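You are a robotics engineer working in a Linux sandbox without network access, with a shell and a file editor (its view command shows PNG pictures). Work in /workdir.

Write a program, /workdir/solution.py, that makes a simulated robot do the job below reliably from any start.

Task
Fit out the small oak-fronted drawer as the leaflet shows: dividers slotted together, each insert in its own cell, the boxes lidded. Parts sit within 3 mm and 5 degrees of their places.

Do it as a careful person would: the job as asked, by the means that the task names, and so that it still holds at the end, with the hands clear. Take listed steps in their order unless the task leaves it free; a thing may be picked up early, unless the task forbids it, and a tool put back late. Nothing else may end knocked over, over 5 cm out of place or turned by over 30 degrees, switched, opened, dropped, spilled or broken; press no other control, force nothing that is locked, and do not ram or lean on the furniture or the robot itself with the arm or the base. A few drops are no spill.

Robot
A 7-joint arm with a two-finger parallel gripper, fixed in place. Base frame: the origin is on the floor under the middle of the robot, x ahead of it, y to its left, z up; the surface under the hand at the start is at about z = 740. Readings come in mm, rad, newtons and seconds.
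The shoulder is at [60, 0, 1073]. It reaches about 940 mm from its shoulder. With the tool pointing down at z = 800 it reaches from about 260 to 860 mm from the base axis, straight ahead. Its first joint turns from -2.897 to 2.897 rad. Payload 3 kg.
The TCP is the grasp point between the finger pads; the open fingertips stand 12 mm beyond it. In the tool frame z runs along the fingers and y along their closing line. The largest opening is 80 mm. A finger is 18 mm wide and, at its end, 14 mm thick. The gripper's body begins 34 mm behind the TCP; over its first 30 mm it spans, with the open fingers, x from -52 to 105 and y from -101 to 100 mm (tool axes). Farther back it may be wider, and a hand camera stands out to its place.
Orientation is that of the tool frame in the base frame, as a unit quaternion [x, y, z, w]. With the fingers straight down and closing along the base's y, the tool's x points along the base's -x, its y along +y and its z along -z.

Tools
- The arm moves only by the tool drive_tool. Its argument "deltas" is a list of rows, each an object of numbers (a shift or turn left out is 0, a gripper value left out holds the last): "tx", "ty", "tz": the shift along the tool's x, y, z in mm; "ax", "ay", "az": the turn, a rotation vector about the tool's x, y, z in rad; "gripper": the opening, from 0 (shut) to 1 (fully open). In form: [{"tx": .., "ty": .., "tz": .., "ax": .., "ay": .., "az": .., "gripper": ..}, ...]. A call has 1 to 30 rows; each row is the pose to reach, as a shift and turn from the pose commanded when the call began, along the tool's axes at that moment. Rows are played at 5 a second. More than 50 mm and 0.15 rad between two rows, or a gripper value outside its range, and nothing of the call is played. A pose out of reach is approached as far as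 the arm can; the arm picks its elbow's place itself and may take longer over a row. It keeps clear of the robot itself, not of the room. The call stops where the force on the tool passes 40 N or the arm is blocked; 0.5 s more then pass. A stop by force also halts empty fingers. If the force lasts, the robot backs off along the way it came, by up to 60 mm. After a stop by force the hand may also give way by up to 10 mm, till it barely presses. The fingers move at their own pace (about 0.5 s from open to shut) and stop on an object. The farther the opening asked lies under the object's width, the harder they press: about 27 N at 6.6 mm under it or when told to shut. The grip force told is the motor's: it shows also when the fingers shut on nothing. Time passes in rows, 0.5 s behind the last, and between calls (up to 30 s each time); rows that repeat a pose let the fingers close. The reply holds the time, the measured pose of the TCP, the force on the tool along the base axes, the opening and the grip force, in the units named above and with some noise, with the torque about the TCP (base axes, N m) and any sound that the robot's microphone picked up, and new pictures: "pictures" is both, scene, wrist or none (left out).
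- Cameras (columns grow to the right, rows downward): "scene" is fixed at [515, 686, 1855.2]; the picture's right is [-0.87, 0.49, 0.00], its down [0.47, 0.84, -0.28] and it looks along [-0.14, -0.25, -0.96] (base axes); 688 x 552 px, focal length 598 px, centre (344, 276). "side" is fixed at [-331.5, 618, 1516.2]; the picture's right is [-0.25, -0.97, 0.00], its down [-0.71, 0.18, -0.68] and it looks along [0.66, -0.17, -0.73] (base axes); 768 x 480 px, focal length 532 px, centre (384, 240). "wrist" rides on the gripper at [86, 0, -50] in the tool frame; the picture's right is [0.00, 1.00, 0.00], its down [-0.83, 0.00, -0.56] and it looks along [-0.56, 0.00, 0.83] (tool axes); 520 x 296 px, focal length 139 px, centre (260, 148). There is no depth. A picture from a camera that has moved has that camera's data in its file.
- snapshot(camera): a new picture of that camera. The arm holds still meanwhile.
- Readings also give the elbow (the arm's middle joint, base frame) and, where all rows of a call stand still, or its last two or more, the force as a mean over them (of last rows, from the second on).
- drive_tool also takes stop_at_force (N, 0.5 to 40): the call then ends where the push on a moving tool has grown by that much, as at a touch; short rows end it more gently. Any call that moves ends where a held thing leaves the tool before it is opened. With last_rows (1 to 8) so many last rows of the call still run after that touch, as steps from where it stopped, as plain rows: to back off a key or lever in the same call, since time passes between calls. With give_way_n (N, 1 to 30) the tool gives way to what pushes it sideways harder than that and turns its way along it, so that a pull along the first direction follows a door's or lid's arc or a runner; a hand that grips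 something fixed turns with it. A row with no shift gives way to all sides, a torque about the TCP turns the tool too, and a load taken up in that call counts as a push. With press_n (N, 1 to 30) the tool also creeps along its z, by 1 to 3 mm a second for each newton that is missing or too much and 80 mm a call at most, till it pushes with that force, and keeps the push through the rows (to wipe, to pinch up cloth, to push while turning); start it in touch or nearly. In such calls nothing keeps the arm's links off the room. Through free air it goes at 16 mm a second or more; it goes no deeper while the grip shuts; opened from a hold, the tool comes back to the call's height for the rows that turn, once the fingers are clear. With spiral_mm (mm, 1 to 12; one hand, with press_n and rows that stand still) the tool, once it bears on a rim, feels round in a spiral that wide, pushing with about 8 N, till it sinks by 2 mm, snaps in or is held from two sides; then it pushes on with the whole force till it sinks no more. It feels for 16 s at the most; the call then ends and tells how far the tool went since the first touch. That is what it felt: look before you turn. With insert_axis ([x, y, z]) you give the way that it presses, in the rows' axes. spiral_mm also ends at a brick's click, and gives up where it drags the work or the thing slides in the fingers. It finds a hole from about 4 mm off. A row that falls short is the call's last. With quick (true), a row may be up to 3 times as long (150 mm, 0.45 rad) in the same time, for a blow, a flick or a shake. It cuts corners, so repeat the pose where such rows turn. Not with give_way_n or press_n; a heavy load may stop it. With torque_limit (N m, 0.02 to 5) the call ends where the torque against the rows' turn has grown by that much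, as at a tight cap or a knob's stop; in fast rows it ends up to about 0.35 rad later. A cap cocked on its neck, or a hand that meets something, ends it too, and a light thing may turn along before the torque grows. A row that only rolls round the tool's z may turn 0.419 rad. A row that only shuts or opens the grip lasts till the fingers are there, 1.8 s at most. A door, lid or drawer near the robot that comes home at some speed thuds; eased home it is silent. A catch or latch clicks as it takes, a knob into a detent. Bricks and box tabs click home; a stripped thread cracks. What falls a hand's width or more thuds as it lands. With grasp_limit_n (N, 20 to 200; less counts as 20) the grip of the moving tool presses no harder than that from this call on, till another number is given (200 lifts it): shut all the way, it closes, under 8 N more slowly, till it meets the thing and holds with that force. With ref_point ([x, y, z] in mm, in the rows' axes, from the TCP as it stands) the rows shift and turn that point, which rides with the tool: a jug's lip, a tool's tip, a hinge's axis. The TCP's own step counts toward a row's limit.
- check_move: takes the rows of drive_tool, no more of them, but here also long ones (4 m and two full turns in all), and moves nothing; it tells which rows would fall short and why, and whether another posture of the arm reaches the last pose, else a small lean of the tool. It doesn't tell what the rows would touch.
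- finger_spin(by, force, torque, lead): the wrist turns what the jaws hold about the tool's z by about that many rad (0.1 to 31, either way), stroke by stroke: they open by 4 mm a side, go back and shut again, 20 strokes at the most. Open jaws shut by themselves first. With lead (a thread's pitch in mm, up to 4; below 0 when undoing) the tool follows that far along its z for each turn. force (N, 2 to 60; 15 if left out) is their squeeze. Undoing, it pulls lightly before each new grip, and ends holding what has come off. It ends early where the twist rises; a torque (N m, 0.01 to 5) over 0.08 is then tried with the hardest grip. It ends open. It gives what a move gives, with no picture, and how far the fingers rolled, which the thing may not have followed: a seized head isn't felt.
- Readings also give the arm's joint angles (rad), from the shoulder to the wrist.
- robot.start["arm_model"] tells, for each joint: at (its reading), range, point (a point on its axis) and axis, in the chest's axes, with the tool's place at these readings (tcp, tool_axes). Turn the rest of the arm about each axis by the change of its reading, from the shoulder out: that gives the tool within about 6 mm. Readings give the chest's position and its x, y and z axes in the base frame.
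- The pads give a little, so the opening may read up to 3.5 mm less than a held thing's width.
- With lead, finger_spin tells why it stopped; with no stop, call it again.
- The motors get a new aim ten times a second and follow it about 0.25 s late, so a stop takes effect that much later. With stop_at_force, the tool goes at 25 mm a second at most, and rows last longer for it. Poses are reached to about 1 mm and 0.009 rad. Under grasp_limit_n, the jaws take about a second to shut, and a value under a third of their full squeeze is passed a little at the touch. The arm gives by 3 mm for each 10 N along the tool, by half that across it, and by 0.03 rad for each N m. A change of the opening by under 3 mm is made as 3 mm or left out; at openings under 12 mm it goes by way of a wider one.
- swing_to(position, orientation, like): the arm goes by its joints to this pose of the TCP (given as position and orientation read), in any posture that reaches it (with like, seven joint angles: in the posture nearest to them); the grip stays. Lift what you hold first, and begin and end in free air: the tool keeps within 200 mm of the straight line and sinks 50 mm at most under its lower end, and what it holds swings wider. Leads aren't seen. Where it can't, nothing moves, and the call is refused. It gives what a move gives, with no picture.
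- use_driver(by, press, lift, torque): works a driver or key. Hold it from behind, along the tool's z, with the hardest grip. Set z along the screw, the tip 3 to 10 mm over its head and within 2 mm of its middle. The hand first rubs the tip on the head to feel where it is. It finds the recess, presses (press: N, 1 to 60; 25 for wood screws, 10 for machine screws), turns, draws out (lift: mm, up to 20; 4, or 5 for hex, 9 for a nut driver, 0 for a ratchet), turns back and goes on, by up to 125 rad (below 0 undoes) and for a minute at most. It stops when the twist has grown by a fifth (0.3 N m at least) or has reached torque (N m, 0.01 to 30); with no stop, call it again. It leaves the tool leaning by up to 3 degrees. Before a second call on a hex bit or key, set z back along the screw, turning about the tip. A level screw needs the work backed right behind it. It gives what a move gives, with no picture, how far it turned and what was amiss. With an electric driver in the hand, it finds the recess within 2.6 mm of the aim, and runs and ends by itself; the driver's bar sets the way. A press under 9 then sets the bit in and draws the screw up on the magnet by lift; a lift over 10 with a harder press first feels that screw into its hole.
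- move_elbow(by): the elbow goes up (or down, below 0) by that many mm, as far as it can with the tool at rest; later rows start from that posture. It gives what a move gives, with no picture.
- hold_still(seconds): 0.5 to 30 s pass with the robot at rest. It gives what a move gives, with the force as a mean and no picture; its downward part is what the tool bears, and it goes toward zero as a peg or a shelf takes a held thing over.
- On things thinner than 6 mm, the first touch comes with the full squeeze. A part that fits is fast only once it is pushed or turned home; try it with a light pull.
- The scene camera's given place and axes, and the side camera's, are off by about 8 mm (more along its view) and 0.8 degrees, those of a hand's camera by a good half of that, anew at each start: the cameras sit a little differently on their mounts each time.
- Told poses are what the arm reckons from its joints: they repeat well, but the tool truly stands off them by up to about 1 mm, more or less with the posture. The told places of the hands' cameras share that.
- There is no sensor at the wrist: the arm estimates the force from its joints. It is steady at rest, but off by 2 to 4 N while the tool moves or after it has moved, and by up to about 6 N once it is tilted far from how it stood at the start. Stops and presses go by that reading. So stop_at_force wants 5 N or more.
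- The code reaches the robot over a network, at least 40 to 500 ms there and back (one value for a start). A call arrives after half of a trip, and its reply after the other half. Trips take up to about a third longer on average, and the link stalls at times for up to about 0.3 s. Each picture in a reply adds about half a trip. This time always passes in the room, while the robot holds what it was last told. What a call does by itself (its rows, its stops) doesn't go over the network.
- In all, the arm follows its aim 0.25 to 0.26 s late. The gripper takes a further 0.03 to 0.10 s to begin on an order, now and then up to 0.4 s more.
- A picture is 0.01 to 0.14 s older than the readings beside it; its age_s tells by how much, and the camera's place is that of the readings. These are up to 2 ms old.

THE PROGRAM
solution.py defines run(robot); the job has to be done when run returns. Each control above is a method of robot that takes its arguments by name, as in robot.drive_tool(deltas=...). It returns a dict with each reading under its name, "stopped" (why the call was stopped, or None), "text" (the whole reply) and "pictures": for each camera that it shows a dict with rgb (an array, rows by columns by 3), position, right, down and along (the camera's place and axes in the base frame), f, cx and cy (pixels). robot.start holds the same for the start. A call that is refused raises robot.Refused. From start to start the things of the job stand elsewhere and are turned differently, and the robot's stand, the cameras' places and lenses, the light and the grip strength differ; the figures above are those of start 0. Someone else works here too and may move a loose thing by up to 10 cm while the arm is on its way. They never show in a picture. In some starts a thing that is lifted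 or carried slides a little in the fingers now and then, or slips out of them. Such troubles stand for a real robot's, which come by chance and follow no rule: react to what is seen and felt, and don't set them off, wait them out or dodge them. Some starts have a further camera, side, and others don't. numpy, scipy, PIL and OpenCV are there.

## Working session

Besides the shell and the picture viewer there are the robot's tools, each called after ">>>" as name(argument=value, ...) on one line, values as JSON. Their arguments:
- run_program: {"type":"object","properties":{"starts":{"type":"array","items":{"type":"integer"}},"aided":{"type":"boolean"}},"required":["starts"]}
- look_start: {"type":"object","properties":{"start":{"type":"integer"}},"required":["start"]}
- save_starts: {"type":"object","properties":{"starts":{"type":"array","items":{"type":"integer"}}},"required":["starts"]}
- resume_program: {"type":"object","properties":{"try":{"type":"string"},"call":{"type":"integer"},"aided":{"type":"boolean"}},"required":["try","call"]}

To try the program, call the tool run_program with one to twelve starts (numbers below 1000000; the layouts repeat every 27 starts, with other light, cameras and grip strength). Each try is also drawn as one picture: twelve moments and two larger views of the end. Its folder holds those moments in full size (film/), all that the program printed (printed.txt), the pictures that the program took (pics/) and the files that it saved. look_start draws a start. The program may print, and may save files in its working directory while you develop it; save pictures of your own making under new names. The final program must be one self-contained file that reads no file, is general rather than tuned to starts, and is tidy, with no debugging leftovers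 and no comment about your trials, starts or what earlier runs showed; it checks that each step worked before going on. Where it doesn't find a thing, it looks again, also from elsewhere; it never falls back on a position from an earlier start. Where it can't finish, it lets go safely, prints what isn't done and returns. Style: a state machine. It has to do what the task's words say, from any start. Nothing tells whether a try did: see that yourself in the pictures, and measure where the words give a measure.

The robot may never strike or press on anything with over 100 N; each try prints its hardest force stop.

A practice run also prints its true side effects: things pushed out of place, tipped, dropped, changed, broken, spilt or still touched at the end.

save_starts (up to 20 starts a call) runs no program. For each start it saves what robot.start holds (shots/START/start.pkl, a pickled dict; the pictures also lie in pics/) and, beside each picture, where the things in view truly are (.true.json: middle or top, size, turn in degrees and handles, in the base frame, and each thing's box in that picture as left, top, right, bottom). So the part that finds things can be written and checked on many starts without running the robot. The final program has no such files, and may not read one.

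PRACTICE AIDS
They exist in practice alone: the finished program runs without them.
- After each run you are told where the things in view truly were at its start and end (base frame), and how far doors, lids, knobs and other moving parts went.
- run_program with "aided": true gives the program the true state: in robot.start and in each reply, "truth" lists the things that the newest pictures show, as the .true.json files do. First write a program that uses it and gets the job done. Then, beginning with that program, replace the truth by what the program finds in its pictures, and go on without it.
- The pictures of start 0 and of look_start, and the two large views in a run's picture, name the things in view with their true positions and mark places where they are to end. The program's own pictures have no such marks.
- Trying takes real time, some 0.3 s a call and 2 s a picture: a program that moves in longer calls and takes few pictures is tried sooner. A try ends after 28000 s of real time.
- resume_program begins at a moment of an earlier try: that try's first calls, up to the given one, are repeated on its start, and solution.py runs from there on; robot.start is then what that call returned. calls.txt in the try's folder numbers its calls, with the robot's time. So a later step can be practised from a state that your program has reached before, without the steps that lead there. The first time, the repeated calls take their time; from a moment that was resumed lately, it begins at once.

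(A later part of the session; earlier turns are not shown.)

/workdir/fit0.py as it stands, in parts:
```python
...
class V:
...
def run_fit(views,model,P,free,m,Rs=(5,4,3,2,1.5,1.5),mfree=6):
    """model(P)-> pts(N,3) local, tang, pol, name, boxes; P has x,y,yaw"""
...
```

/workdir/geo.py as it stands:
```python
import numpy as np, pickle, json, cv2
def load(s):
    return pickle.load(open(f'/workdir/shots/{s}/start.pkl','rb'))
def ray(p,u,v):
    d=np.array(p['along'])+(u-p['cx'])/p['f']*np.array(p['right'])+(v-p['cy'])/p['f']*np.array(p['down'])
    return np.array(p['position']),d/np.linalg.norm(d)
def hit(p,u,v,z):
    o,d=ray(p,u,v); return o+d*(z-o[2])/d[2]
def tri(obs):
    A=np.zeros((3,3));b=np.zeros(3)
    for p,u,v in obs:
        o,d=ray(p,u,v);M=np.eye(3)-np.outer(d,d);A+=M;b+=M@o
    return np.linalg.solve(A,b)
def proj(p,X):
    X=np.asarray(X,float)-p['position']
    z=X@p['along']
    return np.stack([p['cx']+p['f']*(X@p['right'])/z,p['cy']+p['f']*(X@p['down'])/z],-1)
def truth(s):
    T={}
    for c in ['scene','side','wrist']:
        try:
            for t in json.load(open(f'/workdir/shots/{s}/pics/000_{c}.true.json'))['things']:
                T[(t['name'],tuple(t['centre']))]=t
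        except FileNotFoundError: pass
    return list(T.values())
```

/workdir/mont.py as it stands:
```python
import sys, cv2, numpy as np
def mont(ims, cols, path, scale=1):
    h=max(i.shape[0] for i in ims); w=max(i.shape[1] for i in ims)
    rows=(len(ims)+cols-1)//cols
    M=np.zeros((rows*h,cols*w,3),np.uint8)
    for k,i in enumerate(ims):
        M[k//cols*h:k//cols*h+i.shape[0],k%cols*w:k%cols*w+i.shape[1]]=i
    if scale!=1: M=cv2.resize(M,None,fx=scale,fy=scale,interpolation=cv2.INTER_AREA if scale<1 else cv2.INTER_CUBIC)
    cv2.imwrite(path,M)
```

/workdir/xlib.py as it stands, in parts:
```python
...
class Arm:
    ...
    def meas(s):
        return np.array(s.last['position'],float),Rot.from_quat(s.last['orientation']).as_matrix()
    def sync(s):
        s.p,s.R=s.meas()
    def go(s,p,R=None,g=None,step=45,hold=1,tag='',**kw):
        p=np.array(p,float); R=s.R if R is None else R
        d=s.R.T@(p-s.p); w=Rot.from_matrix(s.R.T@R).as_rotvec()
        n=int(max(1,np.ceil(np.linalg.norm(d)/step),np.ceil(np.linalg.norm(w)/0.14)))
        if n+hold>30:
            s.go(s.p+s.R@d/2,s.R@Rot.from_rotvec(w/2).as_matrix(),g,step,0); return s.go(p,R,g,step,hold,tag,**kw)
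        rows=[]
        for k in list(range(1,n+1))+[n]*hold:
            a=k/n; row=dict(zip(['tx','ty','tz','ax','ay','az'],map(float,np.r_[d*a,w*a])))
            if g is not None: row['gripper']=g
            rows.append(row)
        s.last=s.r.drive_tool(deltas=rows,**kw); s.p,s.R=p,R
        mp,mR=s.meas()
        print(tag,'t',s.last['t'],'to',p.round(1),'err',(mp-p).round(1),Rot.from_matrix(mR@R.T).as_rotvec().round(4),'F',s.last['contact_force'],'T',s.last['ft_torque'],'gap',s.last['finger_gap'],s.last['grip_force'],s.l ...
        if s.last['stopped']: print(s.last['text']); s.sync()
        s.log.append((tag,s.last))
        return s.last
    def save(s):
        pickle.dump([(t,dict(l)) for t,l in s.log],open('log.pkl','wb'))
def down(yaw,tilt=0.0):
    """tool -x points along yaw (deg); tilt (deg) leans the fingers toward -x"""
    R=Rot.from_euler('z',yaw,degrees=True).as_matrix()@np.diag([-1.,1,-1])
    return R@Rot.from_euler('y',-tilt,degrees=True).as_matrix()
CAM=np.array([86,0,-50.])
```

View /workdir/v/a.png

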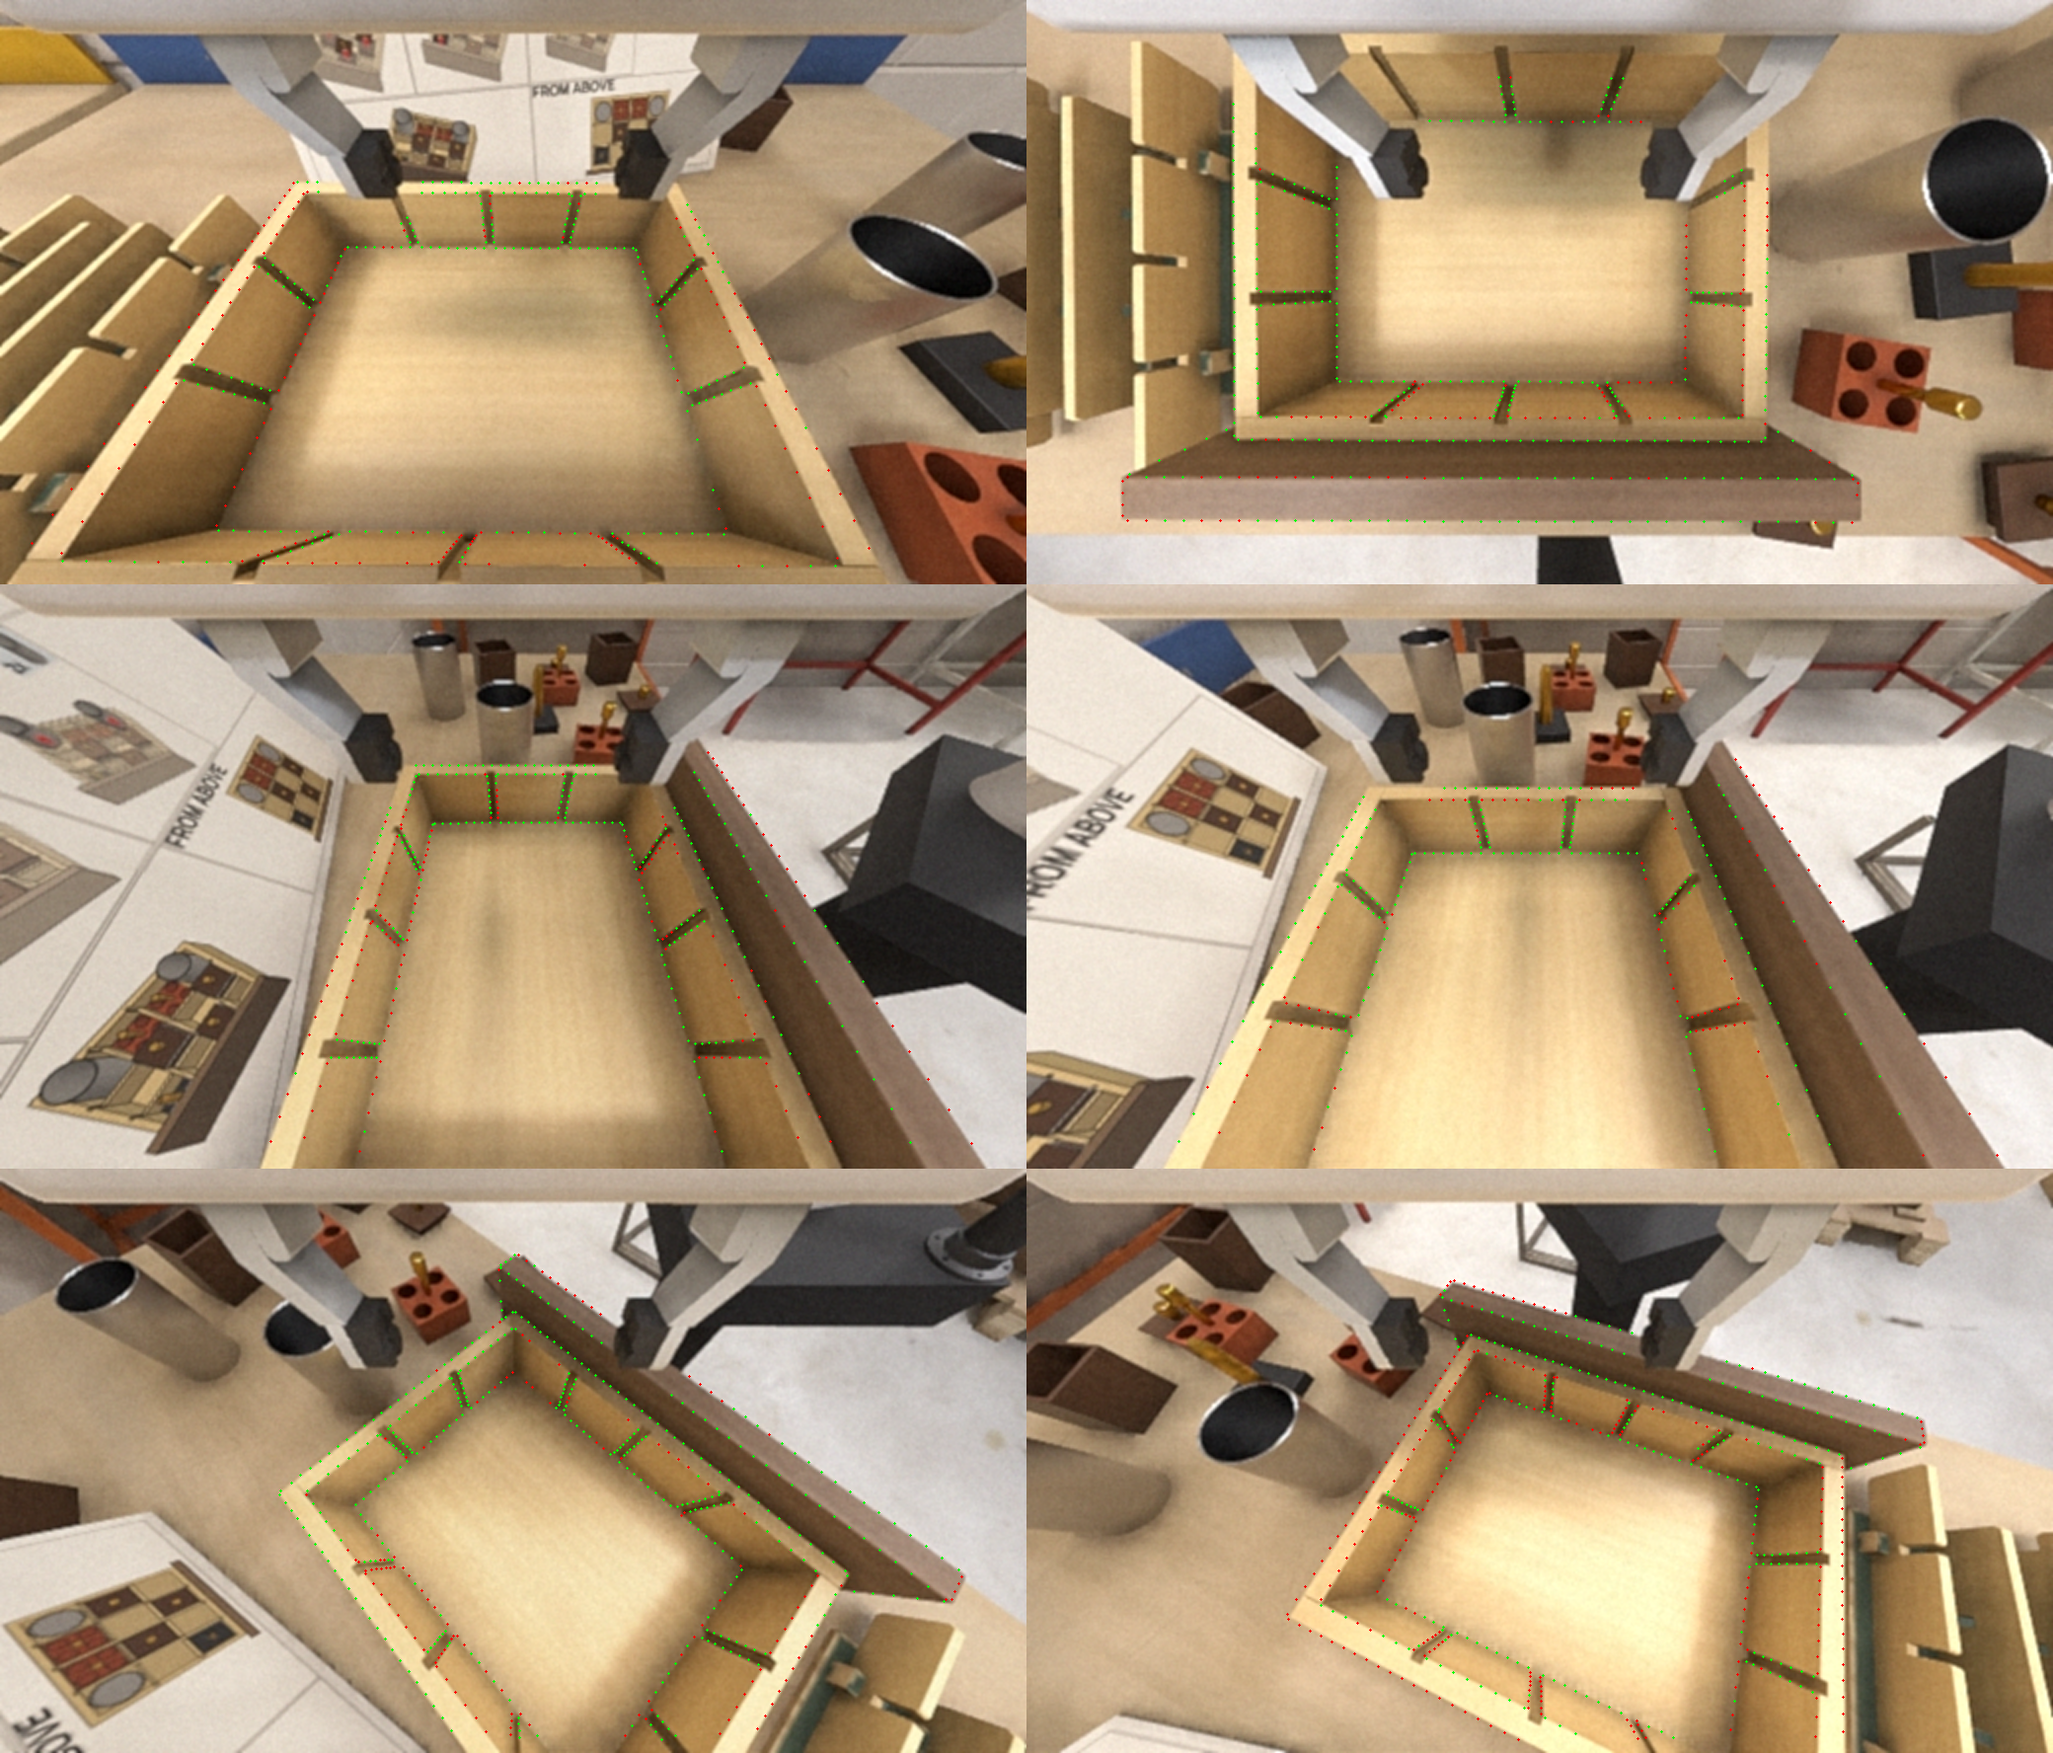

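```bash
cd /workdir; cat > fit1.py <<'E'
from fit0 import *
import geo
am=geo.load(0)['arm_model']; CH=np.array([0,0,1073.])
def fk(q):
    R=np.eye(3); t=np.zeros(3); ax=[]; pt=[]
    for k in range(7):
        a=R@np.array(am['axis'][k]); a/=np.linalg.norm(a); p=R@(np.array(am['point'][k])+CH)+t; ax.append(a); pt.append(p)
        Q=Rot.from_rotvec(a*(q[k]-am['at'][k])).as_matrix(); R=Q@R; t=Q@(t-p)+p
    return R@(np.array(am['tcp'])+CH)+t,R@np.array(am['tool_axes']).T,np.array(ax),np.array(pt)
L4=pickle.load(open('runs/004_start0/log.pkl','rb')); L5=pickle.load(open('runs/005_start0/log.pkl','rb'))
logs=[l for t,l in L4[12:16]]+[l for t,l in L5 if t=='drawer']
for l in logs[:6]:
    p,R,_,_=fk(l['joint angles']); print(p-l['position'],Rot.from_matrix(R@Rot.from_quat(l['orientation']).as_matrix().T).as_rotvec()*1000)
class VV(V):
    def __init__(s,l,k):
        super().__init__(l); s.k=k; _,_,s.ax,s.pt=fk(l['joint angles'])
class Vfree(VV):
    def pose(s,m):
        d=m[8+6*s.k:14+6*s.k]; return s.p0+d[:3], Rot.from_rotvec(d[3:]/1000).as_matrix()@s.R0
class Vj(VV):
    def pose(s,m):
        p,R=V.pose(s,m); dq=m[8:15]/1000
        return p+dq@np.cross(s.ax,p-s.pt),Rot.from_rotvec(dq@s.ax).as_matrix()@R
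if __name__=='__main__':
    P,m=pickle.load(open('d0.pkl','rb')); m[6:]=0
    views=[Vj(l,k) for k,l in enumerate(logs)]
    P,m,obs,X=run_fit(views,drawer,P,[k for k in P if k!='gd'],np.r_[m,np.zeros(7)],Rs=(3,2,2,1.5),mfree=15)
    pickle.dump((P,m),open('d1.pkl','wb'))
    views2=[Vfree(l,k) for k,l in enumerate(logs)]
    m2=np.zeros(8+6*len(views))
    for v in views:
        p,R=v.pose(m); m2[8+6*v.k:14+6*v.k]=np.r_[p-v.p0,Rot.from_matrix(R@v.R0.T).as_rotvec()*1000]
    m20=m2.copy()
    P,m2,obs,X=run_fit(views2,drawer,P,[k for k in P if k not in('gd','x','y','yaw','pitch','H')],m2,Rs=(2,1.5),mfree=len(m2))
    print((m2-m20)[8:].reshape(-1,6))
E
time python3 fit1.py | cut -c1-250 | grep -v '^ *[-0-9. ]*$' | tail -50
```

```text
[ 0.506 -0.061  0.047] [ 1.03   0.504 -1.307]
[-0.75   0.344  0.498] [ 0.39  -1.219  0.288]
[0.599 0.091 0.539] [ 0.74   0.801 -0.135]
[0.676 0.474 0.613] [-0.554 -1.558 -2.068]
[ 0.167  0.159 -0.325] [ 0.145 -0.906  1.329]
[-0.557 -0.018 -0.154] [1.434 1.947 1.078]
n 8597 med 0.17852989386869092 m [  3.229  -0.194  -1.132  11.406 -33.502  49.466  -2.787  -0.697  40.481   3.508   1.46   -0.736   0.745  -1.333 -64.702]
{'x': 339.21, 'y': 514.28, 'yaw': -42.51, 'a': 129.47, 'b': 96.3, 'w': 11.92, 'H': 65.87, 'F': 8.55, 'pw': 157.46, 'pt': 18.43, 'pH': 95.16, 'g': 7.02, 'pitch': 66.2, 'gd': 4.0}
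{'floor': (1759, 0.14), 'groove': (2407, 0.2), 'itop': (1469, 0.18), 'otop': (1249, 0.15), 'pend': (70, 0.24), 'pjoin': (577, 0.16), 'ptop': (945, 0.3), 'pvert': (121, 0.22)}
n 8626 med 0.15570713956468385 m [  0.      0.      0.      0.      0.      0.     -5.723  -1.732 -15.192   9.889  -0.615 -10.289  13.178  45.201 -17.581   9.009  -0.885  -7.846   9.669  46.149 -18.39   10.509  -0.975  -7.336
   6.168  46.351 -16.528  16.38    0.827  -6.247 -14.341  44.47  -15.902  17.825   0.237  -8.188 -13.079  43.86  -13.476  15.003   0.093 -15.943  -3.457  43.845]
{'x': 339.21, 'y': 514.28, 'yaw': -42.51, 'a': 129.47, 'b': 96.3, 'w': 11.95, 'H': 65.87, 'F': 8.57, 'pw': 157.6, 'pt': 18.17, 'pH': 95.22, 'g': 7.04, 'pitch': 66.2, 'gd': 4.0}
{'floor': (1762, 0.14), 'groove': (2413, 0.18), 'itop': (1468, 0.16), 'otop': (1255, 0.13), 'pend': (70, 0.15), 'pjoin': (581, 0.22), 'ptop': (954, 0.15), 'pvert': (123, 0.2)}
[[ 1.388  1.239 -0.227 -2.276  2.878 -1.13 ]
 [ 0.042  0.216 -0.436  0.172 -0.784  0.071]
 [-0.024  0.217 -0.714 -1.954  0.477  0.072]
 [ 0.11  -0.146 -0.483 -0.067  0.077 -0.396]
 [ 0.091  0.14  -0.662 -0.312  0.426 -0.492]
 [ 0.904  0.29  -0.613 -2.341  2.312 -0.278]
 [ 0.381  0.196 -0.516 -0.316 -0.26   0.247]
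 [ 0.36   0.076 -0.559 -0.254  0.93   0.618]
 [ 0.038  0.2   -0.424 -0.592 -0.164 -0.006]
 [ 0.115  0.134 -0.368 -0.877  0.546  0.001]
 [-0.127 -0.257 -0.452 -0.336 -1.069 -0.045]
 [-0.309  0.16  -0.545 -2.037 -0.789  0.087]
 [-0.303  0.117 -0.434 -1.384 -0.663  0.011]
 [ 1.454  0.32  -0.726 -1.017  4.265 -0.275]
 [ 1.308  1.23  -0.845 -2.245  4.113 -0.433]
 [-0.386 -0.103 -0.361  0.538 -1.194  0.206]
 [-0.159  0.672 -0.389 -1.991  0.407 -0.01 ]
 [ 0.53   1.071 -0.481 -3.319  2.89  -1.254]]
real	0m30.021s
user	0m31.783s
sys	0m0.422s
```

```bash
cd /workdir; python3 - <<'E'
s=open('xlib.py').read()
s=s.replace("if s.last['stopped']: print(s.last['text']); s.sync()","if s.last['stopped'] or np.linalg.norm(mp-p)>4: print(s.last['text']); s.sync()")
s=s.replace(""",'F',s.last['contact_force'],'T',s.last['ft_torque'],'gap',s.last['finger_gap'],s.last['grip_force'],s.last['stopped'],'q',s.last['joint angles'])""",""",'F',s.last['contact_force'],'gap',s.last['finger_gap'],s.last['grip_force'],s.last['stopped'])""")
s+='''
def swing(a,p,R,like=None):
    k={} if like is None else dict(like=like)
    a.last=a.r.swing_to(position=list(map(float,p)),orientation=list(map(float,Rot.from_matrix(R).as_quat())),**k); a.sync(); print('swing',a.last['t'],a.last['stopped'],a.last['joint angles'])
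'''
open('xlib.py','w').write(s)
E
cat xlib.py > solution.py; cat >> solution.py <<'E'
def run(robot):
    a=Arm(robot)
    sc=robot.start['pictures']['scene']
    z=sc['down']; y=sc['right']; x=np.cross(y,z)
    p=sc['position']+370*sc['along']-25*z
    for (X,Y),yaw,zt in [((506,100),52,766),((471,264),36,803),((584,254),52,803),((600,53),58,795)]:
        R=down(yaw)
        a.go([X,Y,930],R,g=1)
        for yy in (yaw-45,yaw+45): a.go([X,Y,zt+70],down(yy),pictures='wrist',tag='look')
        a.go([X,Y,zt+45],R,pictures='wrist',tag='look')
        a.go([X,Y,zt],R,g=1 if Y==53 else .5,step=20,pictures='wrist',tag='pre')
        a.go([X,Y,zt],R,g=0,hold=4,pictures='wrist',tag='grasp')
        a.go([X,Y,950],R,step=25,pictures='wrist',tag='lift')
        q=a.last['joint angles']
        swing(a,p,np.c_[y,-x,z],[1.443, 0.134, -0.456, 1.602, 0.59, 0.155, 1.026])
        a.go(p,np.c_[y,-x,z],pictures='both',tag='show')
        a.go(p,np.c_[y,-x,z]@Rot.from_rotvec([-.9,0,0]).as_matrix(),pictures='both',tag='show')
        swing(a,[X,Y,950],R,q)
        a.go([X,Y,zt+.5],R,step=20,tag='down')
        a.go([X,Y,zt+.5],R,g=1,hold=4)
        a.go([X,Y,930],R,g=1)
    R=down(135); P=np.array([380,480,900.])
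    a.go(P+[0,0,40],R); a.go(P,R,step=10,pictures='wrist',tag='fine')
    for k in range(6):
        mp,mR=a.meas()
        a.go(a.p+P-mp,R@mR.T@a.R,pictures='wrist',tag='fine'); mp,mR=a.meas(); print('   true err',(mp-P).round(2),Rot.from_matrix(mR@R.T).as_rotvec().round(4))
    for k in range(8):
        a.go(a.p+[.2,0,0],Rot.from_rotvec([0,0,.001]).as_matrix()@a.R,pictures='wrist',tag='fine')
    for k in range(8):
        a.go(a.p-[.2,0,0],Rot.from_rotvec([0,0,-.001]).as_matrix()@a.R,pictures='wrist',tag='fine')
    a.save()
E
```

```text
(no output)
```

>>> run_program(starts=[0], aided=true)

```text
start 0: the program crashed; ended at 102 s after 39 calls; force stops 0; side effects: dr rings is still touched; picture: runs/006_start0/film.png
truly, at the start (base frame, mm): long divider middle [108.0, 740.0, 766.0], turned 45.0 degrees; long divider middle [197.0, 651.0, 766.0], turned 45.0 degrees; short divider middle [79.0, 770.0, 766.0], turned 45.0 degrees; short divider middle [138.0, 711.0, 766.0], turned 45.0 degrees; short divider middle [168.0, 681.0, 766.0], turned 45.0 degrees; walnut box middle [787.0, 499.0, 768.0], turned 119.0 degrees; walnut lid middle [380.0, 222.0, 754.0], turned 126.0 degrees; walnut box middle [600.0, 53.0, 768.0], turned 58.0 degrees; walnut lid middle [506.0, 100.0, 754.0], turned 52.0 degrees; walnut box middle [713.0, 213.0, 768.0], turned -29.0 degrees; walnut lid middle [665.0, 117.0, 754.0], turned 46.0 degrees; steel brush cup middle [534.0, 360.0, 783.0], turned 65.0 degrees; cherry lipstick block middle [471.0, 264.0, 774.0], turned -144.0 degrees; steel brush cup middle [702.0, 322.0, 783.0], turned 51.0 degrees; cherry lipstick block middle [613.0, 172.0, 774.0], turned -42.0 degrees; black ring stand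 middle [584.0, 254.0, 776.0], turned -38.0 degrees
truly, at the end (base frame, mm): long divider middle [108.0, 740.0, 766.0], turned 45.0 degrees; long divider middle [197.0, 651.0, 766.0], turned 45.0 degrees; short divider middle [79.0, 770.0, 766.0], turned 45.0 degrees; short divider middle [138.0, 711.0, 766.0], turned 45.0 degrees; short divider middle [168.0, 681.0, 766.0], turned 45.0 degrees; walnut box middle [787.0, 499.0, 768.0], turned 119.0 degrees; walnut lid middle [380.0, 222.0, 754.0], turned 126.0 degrees; walnut box middle [600.0, 53.0, 768.0], turned 58.0 degrees; walnut lid middle [506.0, 100.0, 754.0], turned 52.0 degrees; walnut box middle [713.0, 213.0, 768.0], turned -29.0 degrees; walnut lid middle [665.0, 117.0, 754.0], turned 46.0 degrees; steel brush cup middle [534.0, 360.0, 783.0], turned 65.0 degrees; cherry lipstick block middle [471.0, 264.0, 774.0], turned -144.0 degrees; steel brush cup middle [702.0, 322.0, 783.0], turned 51.0 degrees; cherry lipstick block middle [613.0, 172.0, 774.0], turned -42.0 degrees; black ring stand middle [466.0, 594.0, 1518.0], turned 59.0 degrees
0.   0.6] [-0.2134  0.1146 -0.0064] F [1.7, -3.0, -1.7] gap 13.3 27.1 None
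swing 68.5 None [0.684, 0.002, -0.112, 2.414, 0.0, 0.724, -0.056]
down t 71.1 to [471.  264.  803.5] err [-0.2 -0.3  0.5] [0. 0. 0.] F [1.3, -1.0, -0.9] gap 13.3 26.5 None
 t 73.5 to [471.  264.  803.5] err [-0.2 -0.3  0.4] [0. 0. 0.] F [1.3, -1.0, -0.2] gap 80.0 0.0 None
 t 75.1 to [471. 264. 930.] err [-0.2 -0.5  0.6] [0. 0. 0.] F [1.4, -1.5, -0.4] gap 80.0 0.1 None
 t 76.7 to [584. 254. 930.] err [0.2 0.3 0.1] [0.     0.     0.0018] F [-0.3, -0.2, 0.4] gap 80.0 0.0 None
look t 78.9 to [584. 254. 873.] err [-0.1  0.1 -0.3] [ 0.0018  0.0041 -0.0001] F [1.7, -0.9, -1.9] gap 80.0 0.1 None
look t 82.5 to [584. 254. 873.] err [0.  0.1 0.2] [-0.0002  0.0028  0.0023] F [-0.2, 0.9, 1.8] gap 80.0 0.0 None
look t 84.8 to [584. 254. 848.] err [-0.6  0.5 -0.6] [-0.0036  0.0027 -0.0008] F [0.2, -1.0, -1.7] gap 80.0 0.0 None
pre t 86.6 to [584. 254. 803.] err [-0.2  0.4  0.6] [-0.0036  0.0027  0.0018] F [1.3, -0.8, -0.1] gap 40.0 0.0 None
grasp t 88.8 to [584. 254. 803.] err [-0.2  0.4  0.7] [-0.0036  0.0027  0.0018] F [1.3, -0.8, -0.1] gap 14.1 27.3 None
lift t 91.2 to [584. 254. 950.] err [-0.2 -0.3 -0.1] [-0.0036  0.0027 -0.0008] F [0.5, -2.6, -1.7] gap 14.1 27.0 None
swing 95.2 None [1.302, 0.03, -0.33, 1.501, 0.281, 0.342, 1.286]
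show t 96.4 to [ 452.3  574.  1507.3] err [-0.   0.1  0.2] [ 0.0034 -0.0027 -0.004 ] F [1.2, -2.6, -1.4] gap 14.1 26.7 None
show t 101.3 to [ 452.3  574.  1507.3] err [ 2.1 -1.   0.6] [-0.1442  0.0653  0.0121] F [-0.1, -2.8, -1.8] gap 14.1 27.1 None
Traceback (most recent call last):
  File "solution.py", line 55, in run
    swing(a,[X,Y,950],R,q)
    ~~~~~^^^^^^^^^^^^^^^^^
  File "solution.py", line 37, in swing
    a.last=a.r.swing_to(position=list(map(float,p)),orientation=list(map(float,Rot.from_matrix(R).as_quat())),**k); a.sync(); print('swing',a.last['t'],a.last['stopped'],a.last['joint angles'])
           ~~~~~~~~~~~~^^^^^^^^^^^^^^^^^^^^^^^^^^^^^^^^^^^^^^^^^^^^^^^^^^^^^^^^^^^^^^^^^^^^^^^^^^^^^^^^^^^^^^^^^^^
Refused: it found no way there; nothing moved
```

```bash
cd /workdir; grep -E "grasp|lift|show" runs/006_start0/printed.txt | cut -c1-200; python3 -c "
from mont import *
import glob
fs=sorted(glob.glob('runs/006_start0/pics/*scene.png'))[1:]
ims=[cv2.resize(cv2.imread(f)[190:390,244:444],None,fx=3,fy=3,interpolation=cv2.INTER_CUBIC) for f in fs]
mont([ims[i] for i in (0,2,4,1,3,5)],3,f'v/a.png')
"
```

```text
grasp t 14.4 to [506. 100. 766.] err [-0.1 -0.4  0.5] [ 0.0036  0.0018 -0.0008] F [0.2, -2.1, -0.7] gap 14.8 27.2 None
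lift t 17.2 to [506. 100. 950.] err [-0.4 -0.4  0.2] [ 0.0036  0.0018 -0.0008] F [-1.6, -1.8, -1.2] gap 14.8 27.0 None
show t 22.7 to [ 452.3  574.  1507.3] err [ 0.2 -1.1  0.3] [-0.0016  0.0003 -0.0026] F [1.3, -1.1, -0.9] gap 14.8 26.9 None
show t 25.8 to [ 452.3  574.  1507.3] err [-0.  -0.9 -0.2] [-0.216   0.1218 -0.0074] F [0.3, -4.2, -1.5] gap 14.8 27.4 None
grasp t 52.8 to [471. 264. 803.] err [ 0.1 -0.7 -0.6] [0.0013 0.0025 0.0044] F [0.4, -0.8, 2.0] gap 13.3 26.5 None
lift t 55.2 to [471. 264. 950.] err [ 0.  -0.1 -0.1] [0.0013 0.0025 0.0044] F [1.9, -1.9, -1.3] gap 13.3 26.8 None
show t 59.8 to [ 452.3  574.  1507.3] err [ 0.1 -0.4  0.4] [ 0.0014  0.0007 -0.0043] F [2.2, -3.3, -1.9] gap 13.3 27.1 None
show t 62.8 to [ 452.3  574.  1507.3] err [-0.3 -0.   0.6] [-0.2134  0.1146 -0.0064] F [1.7, -3.0, -1.7] gap 13.3 27.1 None
grasp t 88.8 to [584. 254. 803.] err [-0.2  0.4  0.7] [-0.0036  0.0027  0.0018] F [1.3, -0.8, -0.1] gap 14.1 27.3 None
lift t 91.2 to [584. 254. 950.] err [-0.2 -0.3 -0.1] [-0.0036  0.0027 -0.0008] F [0.5, -2.6, -1.7] gap 14.1 27.0 None
show t 96.4 to [ 452.3  574.  1507.3] err [-0.   0.1  0.2] [ 0.0034 -0.0027 -0.004 ] F [1.2, -2.6, -1.4] gap 14.1 26.7 None
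show t 101.3 to [ 452.3  574.  1507.3] err [ 2.1 -1.   0.6] [-0.1442  0.0653  0.0121] F [-0.1, -2.8, -1.8] gap 14.1 27.1 None
```

View /workdir/v/a.png

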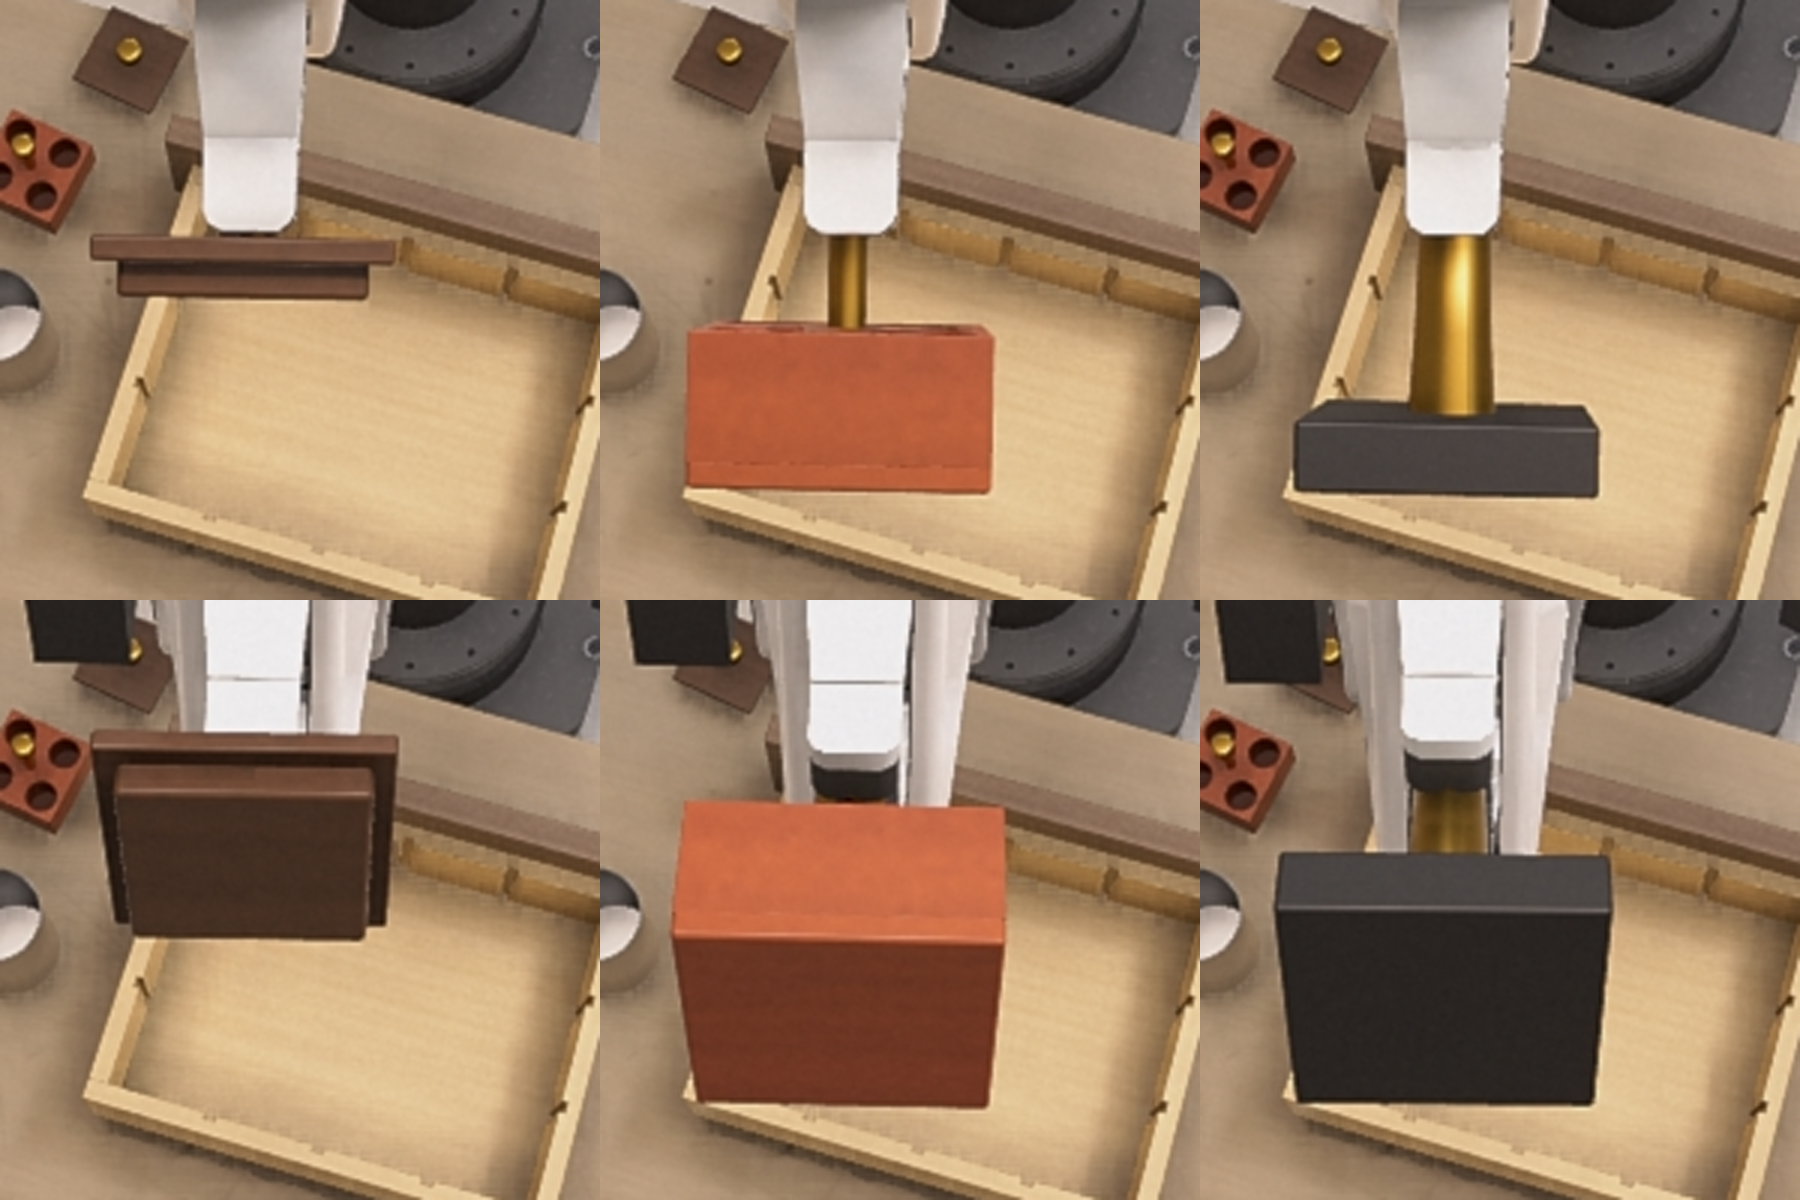

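```bash
cd /workdir; cat xlib.py > solution.py; cat >> solution.py <<'E'
def run(robot):
    a=Arm(robot)
    dv=[t for t in robot.start['truth'] if 'divider' in t['name']]
    yv=dv[0]['yaw']; ev=np.array([np.cos(np.radians(yv)),np.sin(np.radians(yv)),0]); eu=np.array([ev[1],-ev[0],0])
    D=np.mean([t['centre'] for t in dv],0)+305*eu+9*ev; D[2]=740
    a.log.append(('start',robot.start))
    def cam(u,v,z,yaw,tilt,tag,pics='wrist'):
        R=down(yv+yaw,tilt); a.go(D+eu*u+ev*v+[0,0,z]-R@CAM,R,pictures=pics,tag=tag)
    cam(0,-70,330,0,-20,'over')
    cam(-305,-70,230,0,-15,'rack')
    cam(-70,-10,200,-50,-10,'cal')
    cam(0,-60,190,0,-10,'cal')
    cam(80,-10,190,90,0,'cal')
    cam(30,50,230,150,-15,'cal')
    cam(60,-30,300,45,-25,'cal')
    cam(290,-100,310,0,-15,'parts')
    cam(380,-20,320,-25,-5,'parts','both')
    cam(440,-60,310,60,-15,'parts')
    if robot.start['position'][0]==453.3:
        R=down(135); P=np.array([380,480,900.])
        a.go(P+[0,0,40],R); a.go(P,R,step=10,pictures='wrist',tag='fine')
        for k in range(6):
            mp,mR=a.meas()
            a.go(a.p+P-mp,R@mR.T@a.R,pictures='wrist',tag='fine')
        for k in range(8):
            a.go(a.p+[.2,0,0],Rot.from_rotvec([0,0,.001]).as_matrix()@a.R,pictures='wrist',tag='fine')
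        for k in range(8):
            a.go(a.p-[.2,0,0],Rot.from_rotvec([0,0,-.001]).as_matrix()@a.R,pictures='wrist',tag='fine')
        for k in range(6):
            a.go(a.p-[0,0,3],pictures='wrist',tag='fine')
    a.save()
E
```

```text
(no output)
```

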